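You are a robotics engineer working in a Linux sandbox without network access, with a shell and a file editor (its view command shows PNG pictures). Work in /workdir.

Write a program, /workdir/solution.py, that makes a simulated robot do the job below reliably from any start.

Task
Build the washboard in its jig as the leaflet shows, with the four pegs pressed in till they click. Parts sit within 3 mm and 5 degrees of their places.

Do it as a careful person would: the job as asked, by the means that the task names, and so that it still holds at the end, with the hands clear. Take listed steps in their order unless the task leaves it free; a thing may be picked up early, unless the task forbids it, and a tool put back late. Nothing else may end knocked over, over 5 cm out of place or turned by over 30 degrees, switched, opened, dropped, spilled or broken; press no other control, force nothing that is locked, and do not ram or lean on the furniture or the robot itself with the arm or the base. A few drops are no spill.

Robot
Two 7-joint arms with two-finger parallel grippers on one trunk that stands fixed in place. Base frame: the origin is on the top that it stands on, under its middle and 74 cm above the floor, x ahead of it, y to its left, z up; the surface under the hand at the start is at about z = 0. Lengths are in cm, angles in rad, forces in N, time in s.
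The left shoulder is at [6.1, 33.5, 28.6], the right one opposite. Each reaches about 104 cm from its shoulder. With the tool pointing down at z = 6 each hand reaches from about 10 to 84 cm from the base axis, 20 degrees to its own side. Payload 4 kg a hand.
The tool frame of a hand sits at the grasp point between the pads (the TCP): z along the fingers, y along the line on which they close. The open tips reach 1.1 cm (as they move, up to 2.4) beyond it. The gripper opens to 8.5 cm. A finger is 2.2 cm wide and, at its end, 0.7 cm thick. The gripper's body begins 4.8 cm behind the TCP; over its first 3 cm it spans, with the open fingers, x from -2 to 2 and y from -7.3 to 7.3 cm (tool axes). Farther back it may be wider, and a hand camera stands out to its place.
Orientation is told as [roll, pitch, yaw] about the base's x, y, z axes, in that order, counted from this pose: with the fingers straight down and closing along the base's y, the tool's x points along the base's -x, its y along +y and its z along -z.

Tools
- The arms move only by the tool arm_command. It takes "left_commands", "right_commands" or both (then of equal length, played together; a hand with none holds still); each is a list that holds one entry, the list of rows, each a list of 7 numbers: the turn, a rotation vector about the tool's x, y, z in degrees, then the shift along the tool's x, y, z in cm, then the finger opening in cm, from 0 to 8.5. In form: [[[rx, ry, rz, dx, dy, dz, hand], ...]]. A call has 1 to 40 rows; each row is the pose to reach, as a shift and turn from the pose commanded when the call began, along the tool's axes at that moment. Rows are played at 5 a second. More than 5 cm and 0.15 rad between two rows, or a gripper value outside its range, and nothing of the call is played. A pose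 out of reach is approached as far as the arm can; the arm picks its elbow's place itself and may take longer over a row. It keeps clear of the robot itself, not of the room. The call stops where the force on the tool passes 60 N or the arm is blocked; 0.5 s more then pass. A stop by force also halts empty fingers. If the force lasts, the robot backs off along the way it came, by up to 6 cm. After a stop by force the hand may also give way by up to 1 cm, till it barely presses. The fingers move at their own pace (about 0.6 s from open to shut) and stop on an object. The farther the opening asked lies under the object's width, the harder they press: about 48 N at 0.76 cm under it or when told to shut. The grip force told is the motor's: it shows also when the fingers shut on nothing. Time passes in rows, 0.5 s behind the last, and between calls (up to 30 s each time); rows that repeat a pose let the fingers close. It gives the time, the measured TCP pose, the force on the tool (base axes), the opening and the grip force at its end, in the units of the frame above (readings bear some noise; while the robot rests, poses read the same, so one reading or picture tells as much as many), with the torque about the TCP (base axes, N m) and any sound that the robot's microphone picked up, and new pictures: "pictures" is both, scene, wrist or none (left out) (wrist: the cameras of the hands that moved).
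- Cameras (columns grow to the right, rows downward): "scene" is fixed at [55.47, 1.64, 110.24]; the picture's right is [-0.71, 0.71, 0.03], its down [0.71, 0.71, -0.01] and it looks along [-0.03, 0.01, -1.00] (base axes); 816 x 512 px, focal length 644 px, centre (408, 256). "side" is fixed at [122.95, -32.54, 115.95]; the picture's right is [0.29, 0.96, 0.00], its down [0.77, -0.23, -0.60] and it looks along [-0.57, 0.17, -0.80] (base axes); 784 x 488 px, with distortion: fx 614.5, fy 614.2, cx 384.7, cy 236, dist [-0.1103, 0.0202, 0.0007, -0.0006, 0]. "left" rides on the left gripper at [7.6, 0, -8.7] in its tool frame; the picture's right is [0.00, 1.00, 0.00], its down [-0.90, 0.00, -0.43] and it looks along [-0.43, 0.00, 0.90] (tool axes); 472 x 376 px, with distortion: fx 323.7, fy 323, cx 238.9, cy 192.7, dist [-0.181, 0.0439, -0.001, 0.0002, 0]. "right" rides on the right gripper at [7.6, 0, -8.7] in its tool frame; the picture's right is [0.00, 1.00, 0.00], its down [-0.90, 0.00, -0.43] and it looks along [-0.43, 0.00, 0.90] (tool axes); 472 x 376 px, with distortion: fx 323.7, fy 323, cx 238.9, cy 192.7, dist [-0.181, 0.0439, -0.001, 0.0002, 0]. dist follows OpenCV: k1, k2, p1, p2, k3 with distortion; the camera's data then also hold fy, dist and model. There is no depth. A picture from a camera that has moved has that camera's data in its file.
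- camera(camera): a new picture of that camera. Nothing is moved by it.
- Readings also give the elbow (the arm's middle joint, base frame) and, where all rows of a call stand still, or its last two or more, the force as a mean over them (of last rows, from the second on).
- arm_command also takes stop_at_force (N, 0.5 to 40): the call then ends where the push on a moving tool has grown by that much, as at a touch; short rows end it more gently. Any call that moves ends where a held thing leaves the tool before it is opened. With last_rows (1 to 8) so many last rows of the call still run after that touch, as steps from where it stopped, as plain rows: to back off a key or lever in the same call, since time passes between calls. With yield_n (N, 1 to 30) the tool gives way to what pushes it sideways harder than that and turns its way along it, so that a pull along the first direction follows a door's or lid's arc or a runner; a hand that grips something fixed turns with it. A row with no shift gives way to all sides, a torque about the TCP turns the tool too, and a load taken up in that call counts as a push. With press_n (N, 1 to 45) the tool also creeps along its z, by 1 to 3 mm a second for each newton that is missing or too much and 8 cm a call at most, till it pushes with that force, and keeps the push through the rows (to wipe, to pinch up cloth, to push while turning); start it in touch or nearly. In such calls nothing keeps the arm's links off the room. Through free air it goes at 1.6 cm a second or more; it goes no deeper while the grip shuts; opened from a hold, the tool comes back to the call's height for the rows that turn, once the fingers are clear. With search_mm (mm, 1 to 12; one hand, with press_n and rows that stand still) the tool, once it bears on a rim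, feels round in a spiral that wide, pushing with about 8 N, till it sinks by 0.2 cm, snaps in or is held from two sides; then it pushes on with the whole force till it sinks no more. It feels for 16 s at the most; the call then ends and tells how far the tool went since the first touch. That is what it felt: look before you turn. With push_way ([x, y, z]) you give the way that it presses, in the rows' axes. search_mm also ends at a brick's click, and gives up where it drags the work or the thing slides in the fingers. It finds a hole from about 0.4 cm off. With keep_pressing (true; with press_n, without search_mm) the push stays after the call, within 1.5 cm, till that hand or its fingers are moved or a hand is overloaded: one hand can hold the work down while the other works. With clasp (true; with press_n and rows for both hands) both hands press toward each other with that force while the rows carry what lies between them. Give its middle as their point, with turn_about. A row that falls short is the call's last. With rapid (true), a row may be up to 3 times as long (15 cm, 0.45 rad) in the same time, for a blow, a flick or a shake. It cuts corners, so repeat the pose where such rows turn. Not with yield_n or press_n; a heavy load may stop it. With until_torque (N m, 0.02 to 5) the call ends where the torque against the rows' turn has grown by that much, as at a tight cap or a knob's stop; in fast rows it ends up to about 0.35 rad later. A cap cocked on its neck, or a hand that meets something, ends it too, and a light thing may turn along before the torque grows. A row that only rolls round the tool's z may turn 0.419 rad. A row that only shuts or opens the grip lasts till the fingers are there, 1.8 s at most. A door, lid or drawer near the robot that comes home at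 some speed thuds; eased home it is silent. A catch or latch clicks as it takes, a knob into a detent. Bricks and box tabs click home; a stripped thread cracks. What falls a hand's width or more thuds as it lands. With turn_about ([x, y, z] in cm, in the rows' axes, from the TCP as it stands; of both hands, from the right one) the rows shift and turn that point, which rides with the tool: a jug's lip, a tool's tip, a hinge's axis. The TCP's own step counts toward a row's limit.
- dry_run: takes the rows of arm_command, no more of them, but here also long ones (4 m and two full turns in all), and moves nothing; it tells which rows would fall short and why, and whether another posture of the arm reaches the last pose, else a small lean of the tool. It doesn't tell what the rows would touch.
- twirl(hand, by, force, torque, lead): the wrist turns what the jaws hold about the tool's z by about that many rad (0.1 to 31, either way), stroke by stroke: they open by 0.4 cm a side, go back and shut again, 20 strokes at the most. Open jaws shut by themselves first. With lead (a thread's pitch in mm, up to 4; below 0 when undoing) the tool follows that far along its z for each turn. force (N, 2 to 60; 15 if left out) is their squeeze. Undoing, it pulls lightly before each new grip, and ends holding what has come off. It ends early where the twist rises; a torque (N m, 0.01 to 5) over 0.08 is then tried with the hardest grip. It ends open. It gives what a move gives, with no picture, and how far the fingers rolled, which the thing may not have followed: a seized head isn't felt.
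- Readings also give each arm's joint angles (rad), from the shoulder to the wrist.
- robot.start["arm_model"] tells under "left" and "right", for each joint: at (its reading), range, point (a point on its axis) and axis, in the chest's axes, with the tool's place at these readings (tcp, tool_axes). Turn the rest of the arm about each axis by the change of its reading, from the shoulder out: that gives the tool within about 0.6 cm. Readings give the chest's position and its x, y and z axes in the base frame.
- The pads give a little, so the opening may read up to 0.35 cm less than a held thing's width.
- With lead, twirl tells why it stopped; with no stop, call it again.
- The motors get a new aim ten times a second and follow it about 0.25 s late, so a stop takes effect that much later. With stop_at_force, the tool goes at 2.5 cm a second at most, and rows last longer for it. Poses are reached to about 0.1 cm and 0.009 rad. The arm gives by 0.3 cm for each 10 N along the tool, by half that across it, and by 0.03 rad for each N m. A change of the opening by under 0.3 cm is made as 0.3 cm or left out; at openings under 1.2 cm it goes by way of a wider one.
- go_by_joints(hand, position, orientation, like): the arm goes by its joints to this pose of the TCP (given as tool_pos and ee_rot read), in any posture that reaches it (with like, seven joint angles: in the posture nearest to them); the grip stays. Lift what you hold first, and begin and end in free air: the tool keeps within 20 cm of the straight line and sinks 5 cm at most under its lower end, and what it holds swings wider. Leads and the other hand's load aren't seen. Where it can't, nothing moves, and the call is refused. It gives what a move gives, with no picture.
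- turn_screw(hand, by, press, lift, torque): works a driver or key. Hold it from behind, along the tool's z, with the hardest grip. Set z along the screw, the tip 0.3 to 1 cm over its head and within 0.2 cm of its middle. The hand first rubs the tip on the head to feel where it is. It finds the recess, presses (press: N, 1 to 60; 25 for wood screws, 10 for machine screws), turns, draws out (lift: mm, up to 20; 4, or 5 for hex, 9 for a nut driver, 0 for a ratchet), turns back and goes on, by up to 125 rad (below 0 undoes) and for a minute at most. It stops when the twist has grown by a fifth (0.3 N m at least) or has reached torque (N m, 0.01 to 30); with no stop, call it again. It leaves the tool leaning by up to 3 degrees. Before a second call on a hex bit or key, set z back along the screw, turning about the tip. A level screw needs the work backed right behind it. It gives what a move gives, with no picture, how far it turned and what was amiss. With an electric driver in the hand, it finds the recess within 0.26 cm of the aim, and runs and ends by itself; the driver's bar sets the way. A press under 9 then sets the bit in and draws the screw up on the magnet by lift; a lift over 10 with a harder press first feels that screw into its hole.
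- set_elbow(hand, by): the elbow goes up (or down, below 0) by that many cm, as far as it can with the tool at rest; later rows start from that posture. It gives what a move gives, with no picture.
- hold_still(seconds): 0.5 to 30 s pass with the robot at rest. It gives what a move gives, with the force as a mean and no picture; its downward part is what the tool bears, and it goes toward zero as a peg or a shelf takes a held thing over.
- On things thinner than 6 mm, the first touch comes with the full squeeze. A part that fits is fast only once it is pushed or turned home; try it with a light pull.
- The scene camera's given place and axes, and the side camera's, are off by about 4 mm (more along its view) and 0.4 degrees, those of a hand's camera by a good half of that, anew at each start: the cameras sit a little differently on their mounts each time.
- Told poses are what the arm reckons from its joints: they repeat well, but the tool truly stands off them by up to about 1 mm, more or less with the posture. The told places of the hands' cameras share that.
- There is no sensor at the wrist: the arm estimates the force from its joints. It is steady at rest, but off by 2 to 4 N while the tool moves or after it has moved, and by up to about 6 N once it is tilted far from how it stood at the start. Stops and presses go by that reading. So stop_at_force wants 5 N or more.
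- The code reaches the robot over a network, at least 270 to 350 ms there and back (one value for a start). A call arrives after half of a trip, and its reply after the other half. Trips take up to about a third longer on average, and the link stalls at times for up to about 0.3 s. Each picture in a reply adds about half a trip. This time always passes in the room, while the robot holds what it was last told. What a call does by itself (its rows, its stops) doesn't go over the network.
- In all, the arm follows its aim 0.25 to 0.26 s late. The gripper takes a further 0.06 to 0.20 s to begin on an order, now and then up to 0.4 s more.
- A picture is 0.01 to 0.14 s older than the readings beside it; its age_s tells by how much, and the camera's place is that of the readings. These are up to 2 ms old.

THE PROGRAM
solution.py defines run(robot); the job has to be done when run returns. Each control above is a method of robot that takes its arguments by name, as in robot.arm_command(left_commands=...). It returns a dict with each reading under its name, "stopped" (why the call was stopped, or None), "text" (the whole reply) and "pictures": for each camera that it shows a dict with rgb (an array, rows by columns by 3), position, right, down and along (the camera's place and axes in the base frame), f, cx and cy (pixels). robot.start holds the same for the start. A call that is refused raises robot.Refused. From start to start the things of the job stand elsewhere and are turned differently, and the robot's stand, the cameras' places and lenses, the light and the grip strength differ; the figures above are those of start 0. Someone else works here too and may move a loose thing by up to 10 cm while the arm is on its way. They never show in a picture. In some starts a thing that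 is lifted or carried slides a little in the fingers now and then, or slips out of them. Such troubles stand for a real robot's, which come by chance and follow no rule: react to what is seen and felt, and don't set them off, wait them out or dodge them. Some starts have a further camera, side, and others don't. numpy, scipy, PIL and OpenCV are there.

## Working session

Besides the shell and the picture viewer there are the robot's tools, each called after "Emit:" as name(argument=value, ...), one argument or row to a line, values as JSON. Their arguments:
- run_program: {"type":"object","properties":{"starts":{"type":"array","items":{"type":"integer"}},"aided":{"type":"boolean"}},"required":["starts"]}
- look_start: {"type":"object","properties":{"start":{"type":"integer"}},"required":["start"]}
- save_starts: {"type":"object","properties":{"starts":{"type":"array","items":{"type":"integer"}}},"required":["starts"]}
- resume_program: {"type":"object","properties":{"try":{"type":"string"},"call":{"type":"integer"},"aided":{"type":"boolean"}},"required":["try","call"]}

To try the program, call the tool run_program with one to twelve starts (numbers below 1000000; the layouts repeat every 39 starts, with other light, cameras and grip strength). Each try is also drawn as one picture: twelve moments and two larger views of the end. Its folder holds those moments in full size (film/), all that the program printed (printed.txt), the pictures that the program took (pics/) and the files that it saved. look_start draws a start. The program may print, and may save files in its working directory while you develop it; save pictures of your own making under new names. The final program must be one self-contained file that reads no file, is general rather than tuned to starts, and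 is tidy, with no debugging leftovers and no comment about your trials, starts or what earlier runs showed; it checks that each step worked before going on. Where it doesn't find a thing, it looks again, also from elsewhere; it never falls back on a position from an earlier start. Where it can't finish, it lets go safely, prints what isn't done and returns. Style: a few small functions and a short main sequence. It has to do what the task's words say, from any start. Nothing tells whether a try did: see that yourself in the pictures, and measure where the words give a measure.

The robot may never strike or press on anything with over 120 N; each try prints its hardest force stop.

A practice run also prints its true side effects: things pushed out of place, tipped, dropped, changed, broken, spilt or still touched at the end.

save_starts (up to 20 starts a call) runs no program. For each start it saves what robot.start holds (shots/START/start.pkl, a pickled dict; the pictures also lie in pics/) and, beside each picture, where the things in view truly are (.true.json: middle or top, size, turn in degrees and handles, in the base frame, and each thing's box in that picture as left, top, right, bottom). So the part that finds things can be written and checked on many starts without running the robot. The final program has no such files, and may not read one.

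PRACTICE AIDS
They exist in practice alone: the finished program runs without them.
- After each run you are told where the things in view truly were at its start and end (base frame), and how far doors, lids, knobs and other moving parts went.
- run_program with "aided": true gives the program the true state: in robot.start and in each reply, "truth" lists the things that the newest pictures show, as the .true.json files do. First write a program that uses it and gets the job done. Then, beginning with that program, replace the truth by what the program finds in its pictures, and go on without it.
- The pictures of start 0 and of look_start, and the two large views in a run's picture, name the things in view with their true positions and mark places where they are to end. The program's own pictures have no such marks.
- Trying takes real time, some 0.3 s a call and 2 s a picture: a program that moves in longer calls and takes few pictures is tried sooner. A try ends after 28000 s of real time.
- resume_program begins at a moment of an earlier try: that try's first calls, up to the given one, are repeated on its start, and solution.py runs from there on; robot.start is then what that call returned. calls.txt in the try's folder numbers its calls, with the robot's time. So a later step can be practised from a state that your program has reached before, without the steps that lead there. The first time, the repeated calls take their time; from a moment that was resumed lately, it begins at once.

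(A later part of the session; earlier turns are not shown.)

View /workdir/runs/029_start18/film.png

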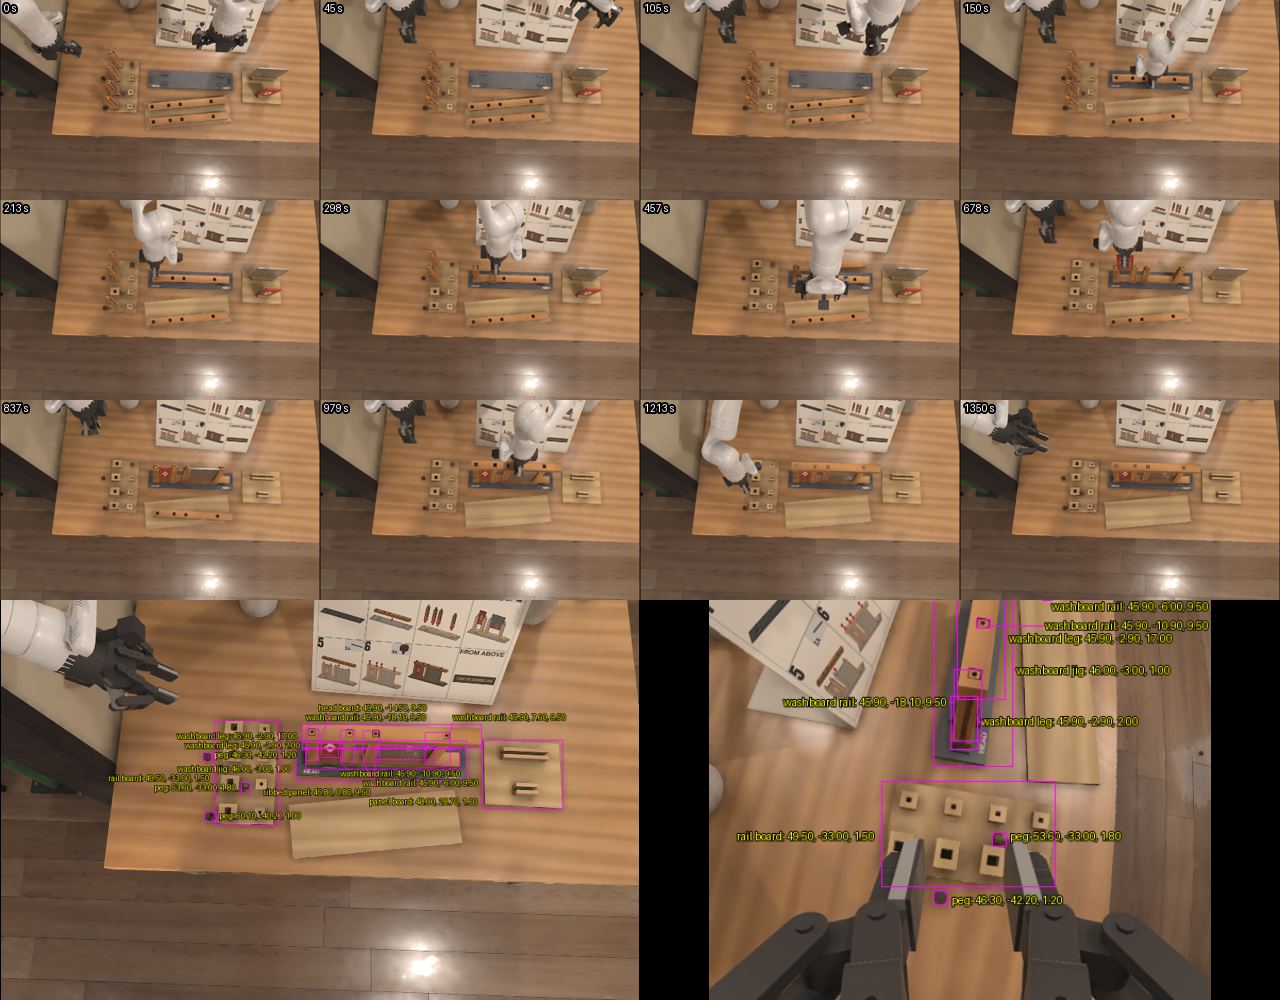

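```bash
cd /workdir && ls && wc -l src/*
```

```text
__pycache__
ba1.py
build.sh
ckpt.py
dev
ed.py
kin.py
lg.sh
lib0.py
mkdrop.py
mont.py
offline.py
padfit.py
pics
resume.sh
runs
shots
showfit.py
smoke.py
solution.py
src
src_old1
src_old2
src_old3
start0
t_board.py
t_built.py
t_chg.py
t_ck.py
t_cue.py
t_fall.py
t_fallviews.py
t_find.py
t_guess.py
t_headplan.py
t_inhand.py
t_leaf.py
t_pads.py
t_peg.py
t_peg2.py
t_peg3.py
t_peg4.py
t_peg5.py
t_pegcheck.py
t_pegchroma.py
t_pegcol.py
t_pegfar.py
t_pegnear.py
t_pegplan.py
t_pegset.py
t_pegshape.py
t_pegshow.py
t_pegtint.py
t_pegviews.py
t_probe.py
t_scan.py
t_sits.py
t_spots.py
t_stock.py
t_survey.py
t_vis.py
tr.py
v
vis0.py
  146 src/10_geometry.py
  194 src/20_shapes.py
  196 src/30_camera.py
  235 src/40_arm.py
  221 src/50_find.py
  249 src/60_bench.py
  423 src/70_work.py
   41 src/80_pegs.py
  133 src/90_main.py
 1838 total
```

```bash
cd /workdir && cat src/10_geometry.py src/40_arm.py
```

```text
"""Builds the washboard in its jig: leg, four rails, two boards, second leg, four pegs.

Lengths are in cm and angles in rad. A pose is a 4 x 4 matrix in the base frame, unless it is
said to be in another. Parts are found in the pictures of the hand cameras, and measured by laying
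the edges of their known shapes on those in the picture: before the grasp, in the hand, and in place.
"""
from collections import Counter, namedtuple
from copy import copy
from itertools import product

import cv2
import numpy as np
from numpy.linalg import inv, norm
from scipy.spatial.transform import Rotation

# ---------------------------------------------------------------- sizes of the kit

JIG_TOP = 1.0                        # the floor of the jig; its x runs from HEAD to FEET
MORTISES = (-15.2, -8.0, -3.0, 10.5)  # along a leg, from its middle
RAIL_BODY, RAIL_END = 6.5, 8.4       # from a rail's middle to its shoulders and to its ends
BOARD_HALF_HEIGHT = 6.45
PEG_HEAD, PEG_SHANK, PEG_HALF = 0.95, 0.28, 1.2   # two radii, and the length of head and of shank
TRAY_TOP = 0.8                       # the parts are laid out on trays
HOLDERS = (-9.6, -3.2, 3.2, 9.6)     # along the rail tray, from its middle
RIB = 0.87                           # from one rib of the panel to the next
BOARDS = ("head board", "ribbed panel")
UP = np.array([0.0, 0.0, 1.0])


class Stuck(Exception):
    """A step did not work out; astray is a thing that has to be looked for anew."""

    def __init__(self, why, astray=None):
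        super().__init__(why)
        self.astray = astray


# ---------------------------------------------------------------- poses


def frame(position=(0, 0, 0), axes=np.eye(3)):
    pose = np.eye(4)
    pose[:3, :3], pose[:3, 3] = axes, position
    return pose


def shift(x=0.0, y=0.0, z=0.0):
    return frame((x, y, z))


def turn(x=0.0, y=0.0, z=0.0):
    return frame(axes=Rotation.from_rotvec([x, y, z]).as_matrix())


def twist(six):
    return shift(*six[:3]) @ turn(*six[3:])


def untwist(pose):
    return np.r_[pose[:3, 3], Rotation.from_matrix(pose[:3, :3]).as_rotvec()]


def level(x, y, z, yaw):
    return shift(x, y, z) @ turn(z=yaw)


def heading(pose):
    return np.arctan2(pose[1, 0], pose[0, 0])


def apply(pose, points):
    return np.asarray(points) @ pose[:3, :3].T + pose[:3, 3]


def distance(a, b):
    return norm(a[:3, 3] - b[:3, 3])


def angle_between(a, b):
    return norm(untwist(inv(a) @ b)[3:])


def wrap(angle):
    return (angle + np.pi) % (2 * np.pi) - np.pi


def swing(start, end):
    """The rotation vector of the least turn that takes one direction to another."""
    axis = np.cross(start, end)
    if norm(axis) < 1e-9:
        return np.array([np.pi * (start @ end < 0), 0, 0])
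    return axis / norm(axis) * np.arctan2(norm(axis), start @ end)


def line(start, end, step, turn_step=0.12):
    """Evenly spaced poses after start, up to end."""
    change = untwist(inv(start) @ end)
    count = int(max(1, np.ceil(norm(change[:3]) / step), np.ceil(norm(change[3:]) / turn_step)))
    return [start @ twist(change * k / count) for k in range(1, count + 1)]


def box(middle, half):
    return frame(middle), np.array(half, float)


def placed(pose, boxes):
    return [(pose @ place, half) for place, half in boxes]


def box_points(boxes, spacing=1.5):
    """Points that fill the boxes."""
    grids = [apply(place, list(product(*(np.linspace(-size, size, int(2 * size / spacing) + 2) for size in half))))
             for place, half in boxes]
    return np.concatenate([np.zeros((0, 3)), *grids])


def beyond(points, place, half):
    """How far each point is from a box; below 0 inside it."""
    x, y, z = np.moveaxis(np.abs((points - place[:3, 3]) @ place[:3, :3]) - half, -1, 0)
    outside = np.sqrt(np.maximum(x, 0) ** 2 + np.maximum(y, 0) ** 2 + np.maximum(z, 0) ** 2)
    return outside + np.minimum(np.maximum(np.maximum(x, y), z), 0)


def gaps(centres, radii, boxes, enough=2.0):
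    """For each row of balls: how near it comes to the boxes, up to a gap that is enough."""
    nearest, middles = np.full(len(centres), enough), centres.mean(1)
    sizes = (norm(centres - middles[:, None], axis=2) + radii).max(1)
    for one in boxes:
        near = beyond(middles, *one) < sizes + nearest
        if near.any():
            nearest[near] = np.minimum(nearest[near], (beyond(centres[near], *one) - radii).min(1))
    return nearest


def hidden(eye, points, boxes):
    """Which points have a box between them and the eye."""
    blocked = np.zeros(len(points), bool)
    for place, half in boxes:
        start = (eye - place[:3, 3]) @ place[:3, :3]
        rays = (points - eye) @ place[:3, :3] + 1e-12
        near, far = (0.01 - half - start) / rays, (half - 0.01 - start) / rays
        enter, leave = np.minimum(near, far).max(1), np.maximum(near, far).min(1)
        blocked |= (enter < leave) & (enter < 1) & (leave > 0)
    return blocked


# ---------------------------------------------------------------- arms

DOWN = frame(axes=np.diag([-1.0, 1.0, -1.0]))   # the tool at roll, pitch and yaw 0
OPEN = 8.5
CARRY = 8.0                                     # loads go this high over the table, in case they slide in the fingers


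def tip_reach(opening):
    """How far the finger tips reach beyond the TCP."""
    return np.interp(opening, [0, 2.5, 4.5, 6.5, 8.5], [2.4, 2.33, 2.12, 1.72, 1.1])


def finger_boxes(opening):
    """What the fingers hide from the hand's camera, in the tool's frame."""
    tip, half = tip_reach(opening), opening / 2
    return [box((0, side * y, z), size) for side in (-1, 1) for y, z, size in (
        (half + 0.35, tip - 1.9, (1.15, 0.45, 2.0)), (half + 1.0, tip - 2.3, (0.95, 0.45, 1.8)),
        (half + 1.9, tip - 5.6, (1.9, 1.9, 2.1)))]


def hand_balls(opening):
    """Balls (x, y, z, radius) that stand for the fingers and for the rest of the hand, in the tool's frame."""
    tip, half = tip_reach(opening), opening / 2
    finger = [(x, half + y, tip - z, 0.04) for x in np.linspace(-1.1, 1.1, 5)
              for y, z in ((0, 0), (0.7, 0), (0, 0.7), (1.3, 0.7), (0, 1.5), (1.3, 1.5))]
    finger += [(x, half + 0.65, tip - z, 0.7) for x in (-0.5, 0.5) for z in (2.2, 3.2)]
    finger += [(x, y, z, 1.0) for x in (-0.8, 0.8) for y, z in (
        (half + 1.0, tip - 4.5), (half + 2.2, tip - 4.8), (3.2 + 0.7 * half, tip - 6.5), (5.4 + 0.25 * half, -6.8))]
    body = [(0, 0, -6.9, 2.1), (-4.2, 0, -10, 2.6), (8, 0, -10, 2.5), (6, -2.5, -15, 3), (6, 2.5, -15, 3)]
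    body += [(0, 0, -z, 4.3 if z < 20 else 5.5) for z in (11, 15, 19, 23, 27, 31)]
    return np.r_[finger, np.multiply(finger, [1, -1, 1, 1])], np.array(body)


class Arm:
    """One arm: its readings, its reach and its plain moves."""

    def __init__(self, robot, hand):
        self.robot, self.hand, self.reply = robot, hand, robot.start
        self.aim, self.opening = self.pose, OPEN
        self.camera = inv(self.pose) @ View(robot.start["pictures"][hand]).told
        self.mount = np.eye(4)               # the camera's true pose in its told one
        self.load, self.hold = None, None    # what is in the hand, and its pose in the tool's frame
        self.width = 0.0                     # of the load, between the fingers
        model = robot.start["arm_model"][hand]
        shoulder, elbow, wrist = np.array(model["point"])[[1, 3, 5]]
        self.shoulder = shoulder + robot.start["chest position"]
        self.lengths = norm(elbow - shoulder), norm(wrist - elbow), norm(model["tcp"] - wrist)
        self.signs, turned = [], np.eye(3)
        for axis, angle in zip(model["axis"], model["at"]):
            straight = turned.T @ axis
            self.signs.append(np.sign(straight.sum()))
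            turned = turned @ turn(*straight * angle)[:3, :3]

    def reading(self, name):
        return self.reply[f"{self.hand}_{name}"]

    @property
    def pose(self):
        return frame(self.reading("tool_pos"), Rotation.from_euler("xyz", self.reading("ee_rot")).as_matrix()) @ DOWN

    @property
    def gap(self):
        return self.reading("finger_gap")

    def posture(self, poses):
        """For an array of tool poses, with the elbow up: joint angles, elbow, wrist, and room left in the joints."""
        upper, fore, hand = self.lengths
        wrist = poses[:, :3, 3] - hand * poses[:, :3, 2]
        out = wrist - self.shoulder
        span, bearing = norm(out, axis=1), np.arctan2(out[:, 1], out[:, 0])
        bend = np.arccos(np.clip((span ** 2 - upper ** 2 - fore ** 2) / (2 * upper * fore), -1, 1))
        lean = np.arccos(out[:, 2] / span) - np.arctan2(fore * np.sin(bend), upper + fore * np.cos(bend))
        elbow = self.shoulder + Rotation.from_euler("ZY", np.c_[bearing, lean]).apply(upper * UP)
        rest = Rotation.from_euler("ZY", np.c_[bearing, lean + bend]).inv().as_matrix() @ poses[:, :3, :3]
        roll, flex = np.arctan2(rest[:, 1, 2], rest[:, 0, 2]), np.arccos(np.clip(rest[:, 2, 2], -1, 1))
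        spin = np.arctan2(-rest[:, 2, 1], rest[:, 2, 0])
        room = np.min([(upper + fore - 0.9 - span) / 10, (span - 30) / 10, 1.9 - np.abs(roll),
                       flex - 0.35, 1.97 - flex, 2.8 - np.abs(spin)], axis=0)
        return np.c_[bearing, lean, 0 * lean, bend, roll, flex, spin] * self.signs, elbow, wrist, room

    def across(self, poses):
        """For an array of tool poses: a cost for reaching over to the other arm's side."""
        return np.maximum(0, -np.sign(self.shoulder[1]) * poses[:, 1, 3] - 15) / 20

    def drawn_in(self, poses):
        """The poses, with those beyond the arm's reach moved level toward the shoulder."""
        upper, fore, hand = self.lengths
        out = poses[:, :3, 3] - hand * poses[:, :3, 2] - self.shoulder
        radius = norm(out[:, :2], axis=1)
        limit = np.sqrt(np.maximum((upper + fore - 1.0) ** 2 - out[:, 2] ** 2, 1)) - 0.6 * np.maximum(out[:, 2] - 27, 0)
        poses = poses.copy()
        poses[:, :2, 3] -= out[:, :2] * np.maximum(0, 1 - limit / radius)[:, None]
        return poses

    def raised(self, pose, by):
        return self.drawn_in((shift(z=by) @ pose)[None])[0]

    def clearance(self, poses, opening, boxes, carried=np.zeros((0, 3))):
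        """For an array of tool poses: how near hand, arm and carried points come to the boxes."""
        _, elbow, wrist, _ = self.posture(poses)
        links = np.stack([elbow + (end - elbow) * k for end in (wrist, self.shoulder) for k in (0.2, 0.4, 0.6, 0.8)], 1)
        free = gaps(links, 5, boxes)
        for balls in filter(len, (*hand_balls(opening), np.pad(carried, ((0, 0), (0, 1))))):
            centres = balls[:, :3] @ poses[:, :3, :3].transpose(0, 2, 1) + poses[:, None, :3, 3]
            free = np.minimum(free, gaps(centres, balls[:, 3], boxes))
        return free

    def play(self, poses, **options):
        """Run through the poses; True if nothing stopped the arm."""
        for first in range(0, len(poses), 24):
            changes = [untwist(inv(self.aim) @ pose) for pose in poses[first:first + 24]]
            rows = [[*np.degrees(six[3:]).tolist(), *six[:3].tolist(), min(float(self.opening), OPEN)] for six in changes]
            self.reply = self.robot.arm_command(**{f"{self.hand}_commands": [rows]}, **options)
            done = not self.reply["stopped"] and "out of reach" not in self.reply["text"]
            self.aim = poses[first:first + 24][-1] if done and "press_n" not in options else self.pose
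            if self.load:
                self.load.pose = self.pose @ self.hold
                if self.gap < min(0.7, self.width / 2):
                    lost, self.load = self.load, None
                    raise Stuck(f"the {lost.kind} slipped out of the hand", lost)
            if not done:
                return False
        return True

    def arrive(self, poses):
        """Run through poses in free air, and learn from where the arm ends how its aim lies."""
        turned = np.cumsum([angle_between(a, b) for a, b in zip([self.aim, *poses], poses)])
        for stretch in np.split(np.array([*poses, poses[-1]]), np.flatnonzero(np.diff(turned // 1.0)) + 1):
            if not self.play(stretch):
                raise Stuck(f"the {self.hand} arm was stopped on its way: {self.reply['stopped'] or 'out of reach'}")
            if turned[-1] > 0.3 and abs(self.reading("joint angles")[2]) > 0.3:     # turning the hand lowers the elbow
                self.reply = self.robot.set_elbow(hand=self.hand, by=15)
        error = untwist(inv(self.aim) @ self.pose)
        self.aim = self.aim @ twist(error * (1 if norm(error[:3]) > 0.2 else 0.4))

    def go(self, pose, step=2.5):
        self.arrive(line(self.aim, pose, step))

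    def rise_to(self, height):
        self.play(line(self.aim, self.raised(self.aim, max(0, height - self.aim[2, 3])), 2.5))

    def load_boxes(self):
        return placed(self.hold, self.load.shape.boxes) if self.load else []

    def way_to(self, pose, boxes):
        return route(self, self.aim, pose, boxes, max(self.gap, self.opening), self.load_boxes())

    def travel(self, pose, boxes):
        poses = self.way_to(pose, boxes)
        if poses is None:
            raise Stuck(f"the {self.hand} arm has no free way")
        self.arrive(poses)

    def feel(self, pose, force, step=0.12):
        """Move gently to the pose; True if it met no such force."""
        return self.play(line(self.aim, pose, step), stop_at_force=force)

    def settle(self, pose, tips):
        """Hover at the pose, with the tips (points in the tool's frame) as exactly over their places as may be.

        The arm leaves out very small steps, so each correction is made by way of a larger one.
        """
        places, aim = apply(pose, tips), pose
        about = frame(places.mean(0))
        levers = np.cross(UP, places - places.mean(0))
        for tolerance in np.linspace(0.02, 0.05, 7):
            if not self.play([*line(self.aim, about @ level(0, 0, 0.5, 0.03) @ inv(about) @ aim, 2), aim, aim]):
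                raise Stuck(f"the {self.hand} arm was stopped over its place")
            miss = (places - apply(self.pose, tips)) * [1, 1, 0]
            if norm(miss, axis=1).max() < tolerance:
                return
            yaw = np.sum(levers * miss) / (np.sum(levers ** 2) + 20)
            aim = about @ level(*0.7 * miss.mean(0), 0.7 * yaw) @ inv(about) @ aim

    def set_opening(self, opening):
        self.opening = opening
        self.play([self.aim] * 3)

    def go_by_joints(self, pose):
        angles = Rotation.from_matrix((pose @ DOWN)[:3, :3]).as_euler("xyz")
        self.reply = self.robot.go_by_joints(hand=self.hand, position=pose[:3, 3].tolist(), orientation=angles.tolist(),
                                             like=self.posture(pose[None])[0][0].tolist())
        self.aim = self.pose
        self.go(pose)

    def look(self, at_load=False):
        picture = self.robot.camera(camera=self.hand)["pictures"][self.hand]
        tool = View(picture).told @ inv(self.camera)
        in_front = [*finger_boxes(self.gap), *([] if at_load else self.load_boxes())]
        return View(picture, self.mount, tool, placed(tool, in_front))

    def looking_at(self, point, axes, away):
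        """The tool pose with these axes that has the point in the middle of the picture, so far away."""
        camera = frame(axes=axes[:3, :3]) @ self.camera
        return frame(point - away * camera[:3, 2] - camera[:3, 3], axes[:3, :3])


def lean_and_yaw(pose):
    lean = swing(-UP, pose[:3, 2])
    return lean, heading(turn(*-lean) @ pose @ DOWN)


def arch(start, end, height, winding):
    """Poses that rise to a height, cross over while they turn the given way round, and come down."""
    (lean, yaw), (end_lean, end_yaw) = lean_and_yaw(start), lean_and_yaw(end)
    spin = wrap(end_yaw - yaw) + 2 * np.pi * winding
    top, end_top = shift(z=height - start[2, 3]) @ start, shift(z=height - end[2, 3]) @ end
    count = int(max(distance(top, end_top) / 2.5, (abs(spin) + norm(end_lean - lean)) / 0.13)) + 1
    across = [frame(top[:3, 3] + k * (end_top - top)[:3, 3]) @ turn(*lean + k * (end_lean - lean))
              @ turn(z=yaw + k * spin) @ DOWN for k in np.linspace(0, 1, count + 1)[1:]]
    return np.array([*line(start, top, 2.5), *across, *line(end_top, end, 2.5)])


def route(arm, start, end, boxes, opening, load=(), margins=(1.5, 0.5, 0.2)):
    """A free way from one tool pose to another, as low as may be; None if there is none.

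    load is the boxes of what the hand carries, in the tool's frame.
    """
    carried = box_points(load)
    lowest = max(start[2, 3], end[2, 3])
    if len(carried) and norm((end - start)[:2, 3]) > 9:
        lowest = max(lowest, start[2, 3] + CARRY - apply(start, carried)[:, 2].min())
    heights = [*np.arange(lowest, max(lowest, 42) + 1, 3), *np.arange(lowest - 5, 22, -5)]
    spin = wrap(lean_and_yaw(end)[1] - lean_and_yaw(start)[1])
    for margin, height, winding in product(margins, heights, (0, -np.sign(spin))):
        poses = arm.drawn_in(arch(start, end, height, winding))
        poses[-1] = end
        if arm.posture(poses)[3].min() < min(0, arm.posture(start[None])[3][0]) - 0.1:
            continue
        from_ends = np.minimum(*(norm(poses[:, :3, 3] - pose[:3, 3], axis=1) for pose in (start, end)))
        if np.all(arm.clearance(poses, opening, boxes, carried) > np.minimum(margin, 0.25 * from_ends - 0.3)):
            return [pose for a, b in zip([start, *poses], poses) for pose in line(a, b, 4.5, 0.14)]
    return None
```

```bash
cd /workdir && cat src/60_bench.py src/80_pegs.py src/90_main.py
```

```text
# ---------------------------------------------------------------- the bench

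COUNTS = {"leg": 2, "rail": 4, "peg": 4}           # of all other kinds there is one
TRAYS = {"rail tray": "rail", "panel tray": "ribbed panel", "leg tray": "leg"}   # and what is on its side toward -x
LOOKOUTS = ((42, 36, 40, -1.57, 0), (66, 28, 36, np.pi, 0.45), (62, 10, 36, np.pi, 0.3), (46, 8, 38, 1.4, 0),
            (30, 20, 40, np.pi, 0))                # x, y, z, yaw and tilt of the left tool; the right one mirrors them
AROUND = [turn(z=yaw) for yaw in np.arange(24) * np.pi / 12]
IN_HAND = np.array([0.4, 0.06, 0.4, 0.01, 0.05, 0.01])   # how far a load may have moved, along and about the tool's axes
BORNE_OUT = 0.4                                    # the least support of a measurement


def bears_out(pose, support, before):
    """Whether to believe a measurement; less will do if it shows no change."""
    return support > BORNE_OUT or (support > 0.7 * BORNE_OUT and distance(pose, before) < 0.12)


class Bench:
    """The arms and all that is known of the things on the table."""

    def __init__(self, robot):
        self.robot = robot
        self.arms = [Arm(robot, "left"), Arm(robot, "right")]
        self.things = []
        self.leads = {}      # by kind: places to look near
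        self.refuted = []    # things that turned out not to be there
        self.hints = []      # things as they would be if they had slipped into their seat
        self.tried = []      # tool poses at which a part was to be taken: if it is still there, others are better

    def all(self, kind, built=None):
        return [thing for thing in self.things if thing.kind == kind and built in (None, thing.built)]

    def missing(self, kind):
        return COUNTS.get(kind, 1) - len(self.all(kind))

    def forget(self, thing):
        self.things.remove(thing)
        self.leads[thing.kind] = [thing.pose[:3, 3], *self.leads.get(thing.kind, [])[-1:]]

    def boxes(self, *but):
        """The boxes of all things on the table but these, which may also be given by their kind."""
        but = [*but, *(arm.load for arm in self.arms)]
        return [one for thing in self.things if thing not in but and thing.kind not in but for one in thing.boxes()]

    def solids(self, arm, *but):
        """What the arm has to keep clear of; the other one is at rest by then, unless it holds something."""
        other, = (one for one in self.arms if one is not arm)
        upper_arm = box(other.shoulder + (2, 0, 18), (7, 5, 26))
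        hand = [box(self.lookout(other, 0)[:3, 3] + 20 * UP, (8, 6, 22))]
        if other.load:
            hand = [box(ball[:3], [0.9 * ball[3]] * 3) for ball in hand_balls(other.gap)[1]]
            hand = placed(other.pose, hand + other.load_boxes())
        return [TABLE, upper_arm, *hand, *self.boxes(*but)]

    def free(self, arm, poses):
        """At which of the poses the arm and its load are well clear of everything."""
        return arm.clearance(poses, max(arm.gap, arm.opening), self.solids(arm), box_points(arm.load_boxes())) > 1.2

    @staticmethod
    def lookout(arm, number, aside=0.0):
        """A pose high over the table; the first is where the arm rests."""
        x, y, z, yaw, tilt = LOOKOUTS[number]
        side = np.sign(arm.shoulder[1])
        return level(x - 4 * aside, side * (y + 6 * aside), z, side * (yaw + 0.4 * aside)) @ DOWN @ turn(y=tilt)

    def wake(self):
        """Raise both arms and bring them to rest in the posture that all later moves start from."""
        for arm in self.arms:
            calibrate(arm, [], [])
            arm.rise_to(38)
        for arm in self.arms:
            arm.go_by_joints(self.lookout(arm, 0))

    def rest(self, arm):
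        if distance(arm.aim, self.lookout(arm, 0)) > 1:
            arm.travel(self.lookout(arm, 0), self.solids(arm))

    def travel(self, arm, pose):
        """Take the arm to the pose clear of everything, with the other arm out of the way."""
        for other in self.arms:
            if other is not arm and not other.load:
                self.rest(other)
        if not arm.way_to(pose, self.solids(arm)):
            self.rest(arm)
        arm.travel(pose, self.solids(arm))

    def views_from(self, arm, poses, opening=OPEN):
        """Pictures from the poses, or from higher up where something is near; some may be out of reach."""
        views, arm.opening = [], 0 if arm.load else opening
        for pose in poses:
            tries = np.array([arm.raised(pose, by) for by in (0, 3, 6, 10)])
            free = self.free(arm, tries)
            if free.any() and arm.way_to(tries[free][0], self.solids(arm)):
                self.travel(arm, tries[free][0])
                views.append(arm.look())
        return views

    def look_over(self, arm, pose, height):
        """Two pictures from above a tool pose, one from each side."""
        across = pose[:3, 1] * [1, 1, 0] / norm(pose[:2, 1])
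        sides = [arm.raised(frame(side * across) @ pose, height) for side in (-4, 4)]
        return self.views_from(arm, sorted(sides, key=lambda side: distance(side, arm.aim)), 6.5)

    def look_closely(self, arms, point, nearest, *but, facing=None):
        """Three pictures of a point, side by side, from where a hand has the best view of it past all things but these.

        facing is the direction from which it is seen best, if that is not from above.
        """
        around, boxes, options = point + np.r_[np.eye(3), -np.eye(2, 3)], self.boxes(*but), []
        for arm in arms:
            arm.opening = 0 if arm.load else OPEN
            for way, tilt, farther in product(AROUND[::2], (0, 0.45 if facing is None else -0.4), (0, 5, 11)):
                middle = arm.looking_at(point, way @ DOWN @ turn(y=tilt), nearest + farther)
                poses = np.array([middle @ shift(y=y) for y in (-5, 0, 5)])
                room = arm.posture(poses)[3].min()
                if room > 0 and self.free(arm, poses).all():
                    hid = np.mean([hidden(eye, around, boxes) for eye in (poses @ arm.camera)[:, :3, 3]])
                    slant = tilt / 3 if facing is None else 2 * facing @ (middle @ arm.camera)[:3, 2]
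                    effort = distance(arm.aim, middle) / 200 + angle_between(arm.aim, middle) / 30 + arm.across(poses).max()
                    options.append((hid + farther / 30 + slant + effort - min(room, 0.4), arm, poses))
        return self.views_from(*min(options, key=lambda option: option[0])[1:]) if options else []

    def measure(self, views, thing, spread=None, pivot=None):
        """Correct the pose of a thing that has hardly moved; True if the pictures bear it out."""
        pose, support = refit(views, thing, thing.spread if spread is None else spread, self.boxes(thing), pivot)
        if thing.kind == "peg":
            plum = [view.in_tint(*PEG_TINT) for view in views]
            support = max(support, stands_out(plum, Thing("peg", pose), self.boxes(thing)))
        seen = bears_out(pose, support, thing.pose)
        if seen:
            thing.pose = pose
        return seen

    def measure_load(self, arm, freedom=1.0):
        """Correct how the load sits in the hand, unless it is hidden; False if the picture does not bear it out."""
        view = arm.look(at_load=True)
        arm.load.pose = view.tool @ arm.hold
        shown, whole = (len(sighting(view, arm.load, arm.load.pose, boxes)[1]) for boxes in (self.boxes(), []))
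        if shown < whole / 2:
            return True
        pivot = level(*apply(view.tool, (0, 0, 1.8)), heading(view.tool @ turn(z=np.pi / 2)) - np.pi / 2)
        spread = IN_HAND * freedom * [0.2 if arm.load.kind == "peg" else 1, 1, 1, 1, 1, 1]
        far = {"rail": 5.0, "peg": 0.5}.get(arm.load.kind, 2.0) * spread[2] / IN_HAND[2]
        slides = [(0, 0, -by, 0, 0, 0) for by in np.arange(0.4, far, 0.4)]
        pose, support = refit([view], arm.load, spread, self.boxes(), pivot, slides)
        seen = bears_out(pose, support, arm.load.pose)
        if seen:
            arm.load.pose, arm.hold = pose, inv(view.tool) @ pose
        return seen


# ---------------------------------------------------------------- taking stock


def guesses(bench, views, kind, anyhow):
    """Where things of a kind may be, as confirm() takes them; anyhow, if they may have fallen."""
    def rated(pose, fallen, score, odds):
        thing = Thing(kind, pose, fallen)
        doubts = sum(not apart(thing, other) for other in bench.refuted if other.kind == kind)
        new = all(apart(thing, other) for other in bench.all(kind))
        return score * odds * 0.5 ** doubts * credit(thing, boxes, 1.3) * new, thing, score * new

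    boxes = bench.boxes()
    looks = [(LAID_OUT[kind], False, bench.boxes(*TRAYS))] if kind in LAID_OUT else []
    looks += [(look, True, bench.boxes("jig", *TRAYS)) for look in FALLEN.get(kind, []) if anyhow]
    regions = [(place, (12, 12) if kind in TRAYS else (25, 25), 1.0) for place in bench.leads.get(kind, [])]
    regions += [] if kind in TRAYS else [(*WHOLE_TABLE, 0.6)]
    found = [rated(hint.pose, True, 2.2, 1.0) for hint in bench.hints if hint.kind == kind != "peg"]
    for look, fallen, masks in looks:
        found += surest([rated(pose, fallen, score / look.least, odds) for middle, half, odds in regions
                         for pose, score in scan(views, look, middle, half, masks, 12)], 5 + 3 * bench.missing(kind))
    if kind == "peg" and bench.hints[0].kind == "peg":
        found += [rated(pose, True, score / PEG_ON_TOP.least, 0.8)
                  for pose, score in scan(views, PEG_ON_TOP, bench.all("jig")[0].pose[:3, 3], (18, 18), [], 6)]
    return found


def search(bench, views, kind, anyhow=False):
    """Add the things of a kind that are still missing, as far as the pictures show them, and give them."""
    count = bench.missing(kind)
    found = confirm(views, guesses(bench, views, kind, anyhow), bench.boxes(), count) if count else []
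    bench.things += found
    return found


def search_tray(bench, views, kind):
    """Look for a tray under the parts that were laid out on it."""
    parts = [part.pose[:3, 3] for part in bench.all(TRAYS[kind], False) if not part.fallen]
    if parts:
        bench.leads.setdefault(kind, [np.median(parts, axis=0)])
    for tray in search(bench, views, kind):
        if apply(inv(tray.pose), bench.leads[kind][0])[0] > 0:
            tray.pose = tray.pose @ turn(z=np.pi)
        if kind == "rail tray":
            bench.leads["peg"] = [tray.pose[:3, 3]]
            bench.refuted += [Thing("peg", tray.pose @ shift(-3.2, y, 1.5)) for y in HOLDERS]    # the dark sockets


def still_stands(bench, views, part):
    """False if pictures from afar and from near show that a built part is not in its place."""
    def gone(pictures):
        return 0 < refit(pictures, part, part.spread, bench.boxes(part))[1] < 0.35

    return not (gone(views) and gone(bench.look_closely(bench.arms, part.pose[:3, 3], 34, part)))


def recheck(bench, views):
    """Follow the jig with what is built in it, and forget the parts that are not where they were."""
    for jig in bench.all("jig"):
        before = jig.pose
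        if not bench.measure(views, jig):
            bench.forget(jig)
            if not search(bench, views, "jig"):
                bench.things.append(jig)
        for thing in bench.things:
            if thing.built:
                thing.pose = bench.all("jig")[0].pose @ inv(before) @ thing.pose
    bench.things = [thing for thing in bench.things if thing.built or thing.kind != "peg"]
    for thing in bench.things[:]:
        if thing.built:
            if thing.kind in ("leg", "rail") and not still_stands(bench, views, thing):
                bench.forget(thing)
        elif not bench.measure(views, thing) and thing.kind in FALLEN:
            bench.forget(thing)


def survey(bench):
    """Look the table over, again from other places if need be, till all that is needed has been found."""
    kinds = ["leg", "jig", "head board", "leaflet", "rail", "ribbed panel"]
    kinds += ["peg"] * (len(bench.all("leg", True)) == 2)
    first = not bench.things
    for aside in (0, 1, -0.5):
        seen = {arm: bench.views_from(arm, [bench.lookout(arm, k, aside) for k in range(len(LOOKOUTS))]) for arm in bench.arms}
        views = sum(seen.values(), [])
        recheck(bench, views)
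        for kind in kinds:
            for lead in bench.leads.get(kind, [])[:1] if bench.missing(kind) and not first else []:
                views += bench.look_closely(bench.arms, lead * [1, 1, 0] + 5 * aside * UP, 46)
            if first and kind == "ribbed panel":
                bench.leads[kind] = [board.pose[:3, 3] for board in bench.all("head board")]
            search(bench, views, kind, anyhow=not first or aside != 0)
            if first and kind in ("leg", "rail"):
                for arm in bench.arms:
                    calibrate(arm, seen[arm], [*bench.all("leg"), *bench.all("rail"), *bench.all("jig")])
        for kind in TRAYS:
            search_tray(bench, views, kind)
        if not any(map(bench.missing, kinds)):
            break


# ---------------------------------------------------------------- pegs


def start_peg(bench, seat):
    """Put a peg so far into the hole that it stays there; gives the peg."""
    arm = bring(bench, seat)
    peg, arm.load.built = arm.load, True
    release(arm)
    return peg


def above_peg(bench, peg):
    """The arm that is easiest with its shut fingers just over the peg, and its pose there."""
    poses = frame(peg.pose[:3, 3] + (PEG_HALF + tip_reach(0) + 0.8) * UP) @ np.array(AROUND) @ DOWN
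    costs = {(arm, k): distance(arm.aim, pose) / 100 + angle_between(arm.aim, pose) / 10 - min(room, 0.5)
             for arm in bench.arms for k, (pose, room) in enumerate(zip(poses, arm.posture(poses)[3]))}
    arm, k = min(costs, key=costs.get)
    return arm, poses[k]


def press(bench, peg, hole):
    """Press the peg with the shut fingers, harder and harder, till it clicks."""
    arm, above = above_peg(bench, peg)
    home = hole.pose[2, 3] + PEG_HALF + tip_reach(0) - 0.04
    arm.opening = 0
    bench.travel(arm, arm.raised(above, 2))
    arm.settle(above, np.array([tip_reach(0) * UP]))
    if arm.feel(shift(z=home - 0.7 - above[2, 3]) @ arm.aim, 6):
        raise Stuck("there is no peg in the hole", peg)
    for force in (20, 32, 45):
        arm.play([arm.aim] * 10, press_n=force)
        clicked = "snap" in str(arm.reply.get("heard"))
        if clicked:
            break
    peg.pressed = abs(arm.pose[2, 3] - home) < (0.4 if clicked else 0.15)
    peg.pose = hole.pose @ shift(z=0.1)
    arm.go(shift(z=2) @ above)
    if not peg.pressed:
        raise Stuck("the peg does not go home", peg)


# ---------------------------------------------------------------- the job

ATTEMPTS = 6                                       # at one step of the leaflet


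def in_jig(jig):
    return Seat("leg", [jig], lambda: jig.pose @ shift(z=JIG_TOP + 1), [np.eye(4)], 1.2, (-15, 15))


def in_mortise(leg, x):
    return Seat("rail", [leg], lambda: leg.pose @ shift(x, z=1 + RAIL_BODY), EITHER_WAY, RAIL_END - RAIL_BODY)


def lined_up(things, spots, z):
    """The level pose, z higher than the things, whose x axis best has them at these spots."""
    places = np.array([thing.pose[:3, 3] for thing in things])
    along = (spots - np.mean(spots)) @ places
    return level(*places.mean(0) + z * UP, np.arctan2(along[1], along[0])) @ shift(-np.mean(spots))


def in_grooves(kind, rails):
    spots = np.array([-0.5, 0.5]) * distance(rails[0].pose, rails[1].pose)
    height = BOARD_HALF_HEIGHT - RAIL_BODY
    return Seat(kind, rails, lambda: lined_up(rails, spots, height), EITHER_WAY, RAIL_BODY + RAIL_END, spots)


def on_tenons(holes):
    """The leg sticks just short of the rails' shoulders while it is held, and settles once it is let go."""
    depth = RAIL_END - RAIL_BODY
    return Seat("leg", holes, lambda: lined_up(holes, MORTISES, 1 - depth), [shift(z=0.4)], depth, MORTISES)


def in_hole(hole, depth=0.5):
    """A peg that is only started."""
    return Seat("peg", [hole], lambda: hole.pose @ shift(z=PEG_HALF - depth), AROUND, depth)


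def build(bench):
    """Do those steps of the leaflet that are still to do."""
    def fill(seat, step=put_in):
        return built_in(bench, seat) or step(bench, seat)

    if bench.missing("jig"):
        raise Stuck("the jig is not to be found")
    leg = fill(in_jig(*bench.all("jig")))
    rails = [fill(in_mortise(leg, x)) for x in MORTISES]
    fill(in_grooves("head board", rails[:2]))
    fill(in_grooves("ribbed panel", rails[2:]))
    holes = [Thing("hole", rail.pose @ shift(z=RAIL_END)) for rail in rails]
    fill(on_tenons(holes))
    if not bench.all("peg"):
        survey(bench)
    for hole in holes:
        peg = fill(in_hole(hole), start_peg)
        if not peg.pressed:
            press(bench, peg, hole)


def attempt(step, bench, *more):
    """Run a step; if it does not work out, say why and give False."""
    try:
        step(bench, *more)
        return True
    except (Stuck, bench.robot.Refused) as trouble:
        print(trouble)
        if isinstance(trouble, Stuck) and trouble.astray:
            bench.forget(trouble.astray)
        return False


def put_back(bench, arm):
    """Put the load back where it was taken."""
    part = arm.load
    if part.fallen or part.kind == "leg":
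        set_down(bench, arm, part.source)
    else:
        insert(bench, arm, Seat(part.kind, [], lambda: part.source, [], 2.4), np.eye(4))
        release(arm)


def let_go(bench, arm):
    """Lower the load till something bears it, and let it go."""
    part = arm.load
    arm.feel(shift(z=-box_points(part.boxes())[:, 2].min()) @ arm.aim, 6, step=0.3)
    part.fallen = True
    release(arm)


def withdraw(bench, arm):
    """Raise the empty hand and bring it to rest."""
    if arm.opening == 0:
        arm.set_opening(min(arm.gap + SPARE, OPEN))
    arm.rise_to(32)
    if arm.way_to(bench.lookout(arm, 0), bench.solids(arm)):
        bench.rest(arm)
    else:
        arm.rise_to(44)
        arm.go_by_joints(bench.lookout(arm, 0))


def back_off(bench):
    """Put back what a hand holds, and bring both arms to rest."""
    for arm in bench.arms:
        for step in (put_back, let_go):
            if arm.load:
                attempt(step, bench, arm)
    for arm in bench.arms:
        if distance(arm.aim, bench.lookout(arm, 0)) > 1:
            attempt(withdraw, bench, arm)


def still_to_do(bench):
    done = [thing.kind for thing in bench.things if thing.built and (thing.kind != "peg" or thing.pressed)]
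    left = {kind: COUNTS.get(kind, 1) - done.count(kind) for kind in ("leg", "rail", *BOARDS, "peg")}
    return ", ".join(f"{count} x {kind}" for kind, count in left.items() if count)


def finish(bench):
    """Build, and after each trouble look the table over and go on, as long as that leads somewhere."""
    failures = Counter()
    while failures[still_to_do(bench)] < ATTEMPTS:
        back_off(bench)
        if attempt(survey, bench) and attempt(build, bench):
            break
        failures[still_to_do(bench)] += 1
    back_off(bench)
    print(f"not in place: {still_to_do(bench)}" if still_to_do(bench) else "the washboard is built")


def run(robot):
    bench = Bench(robot)
    attempt(Bench.wake, bench)
    finish(bench)
```

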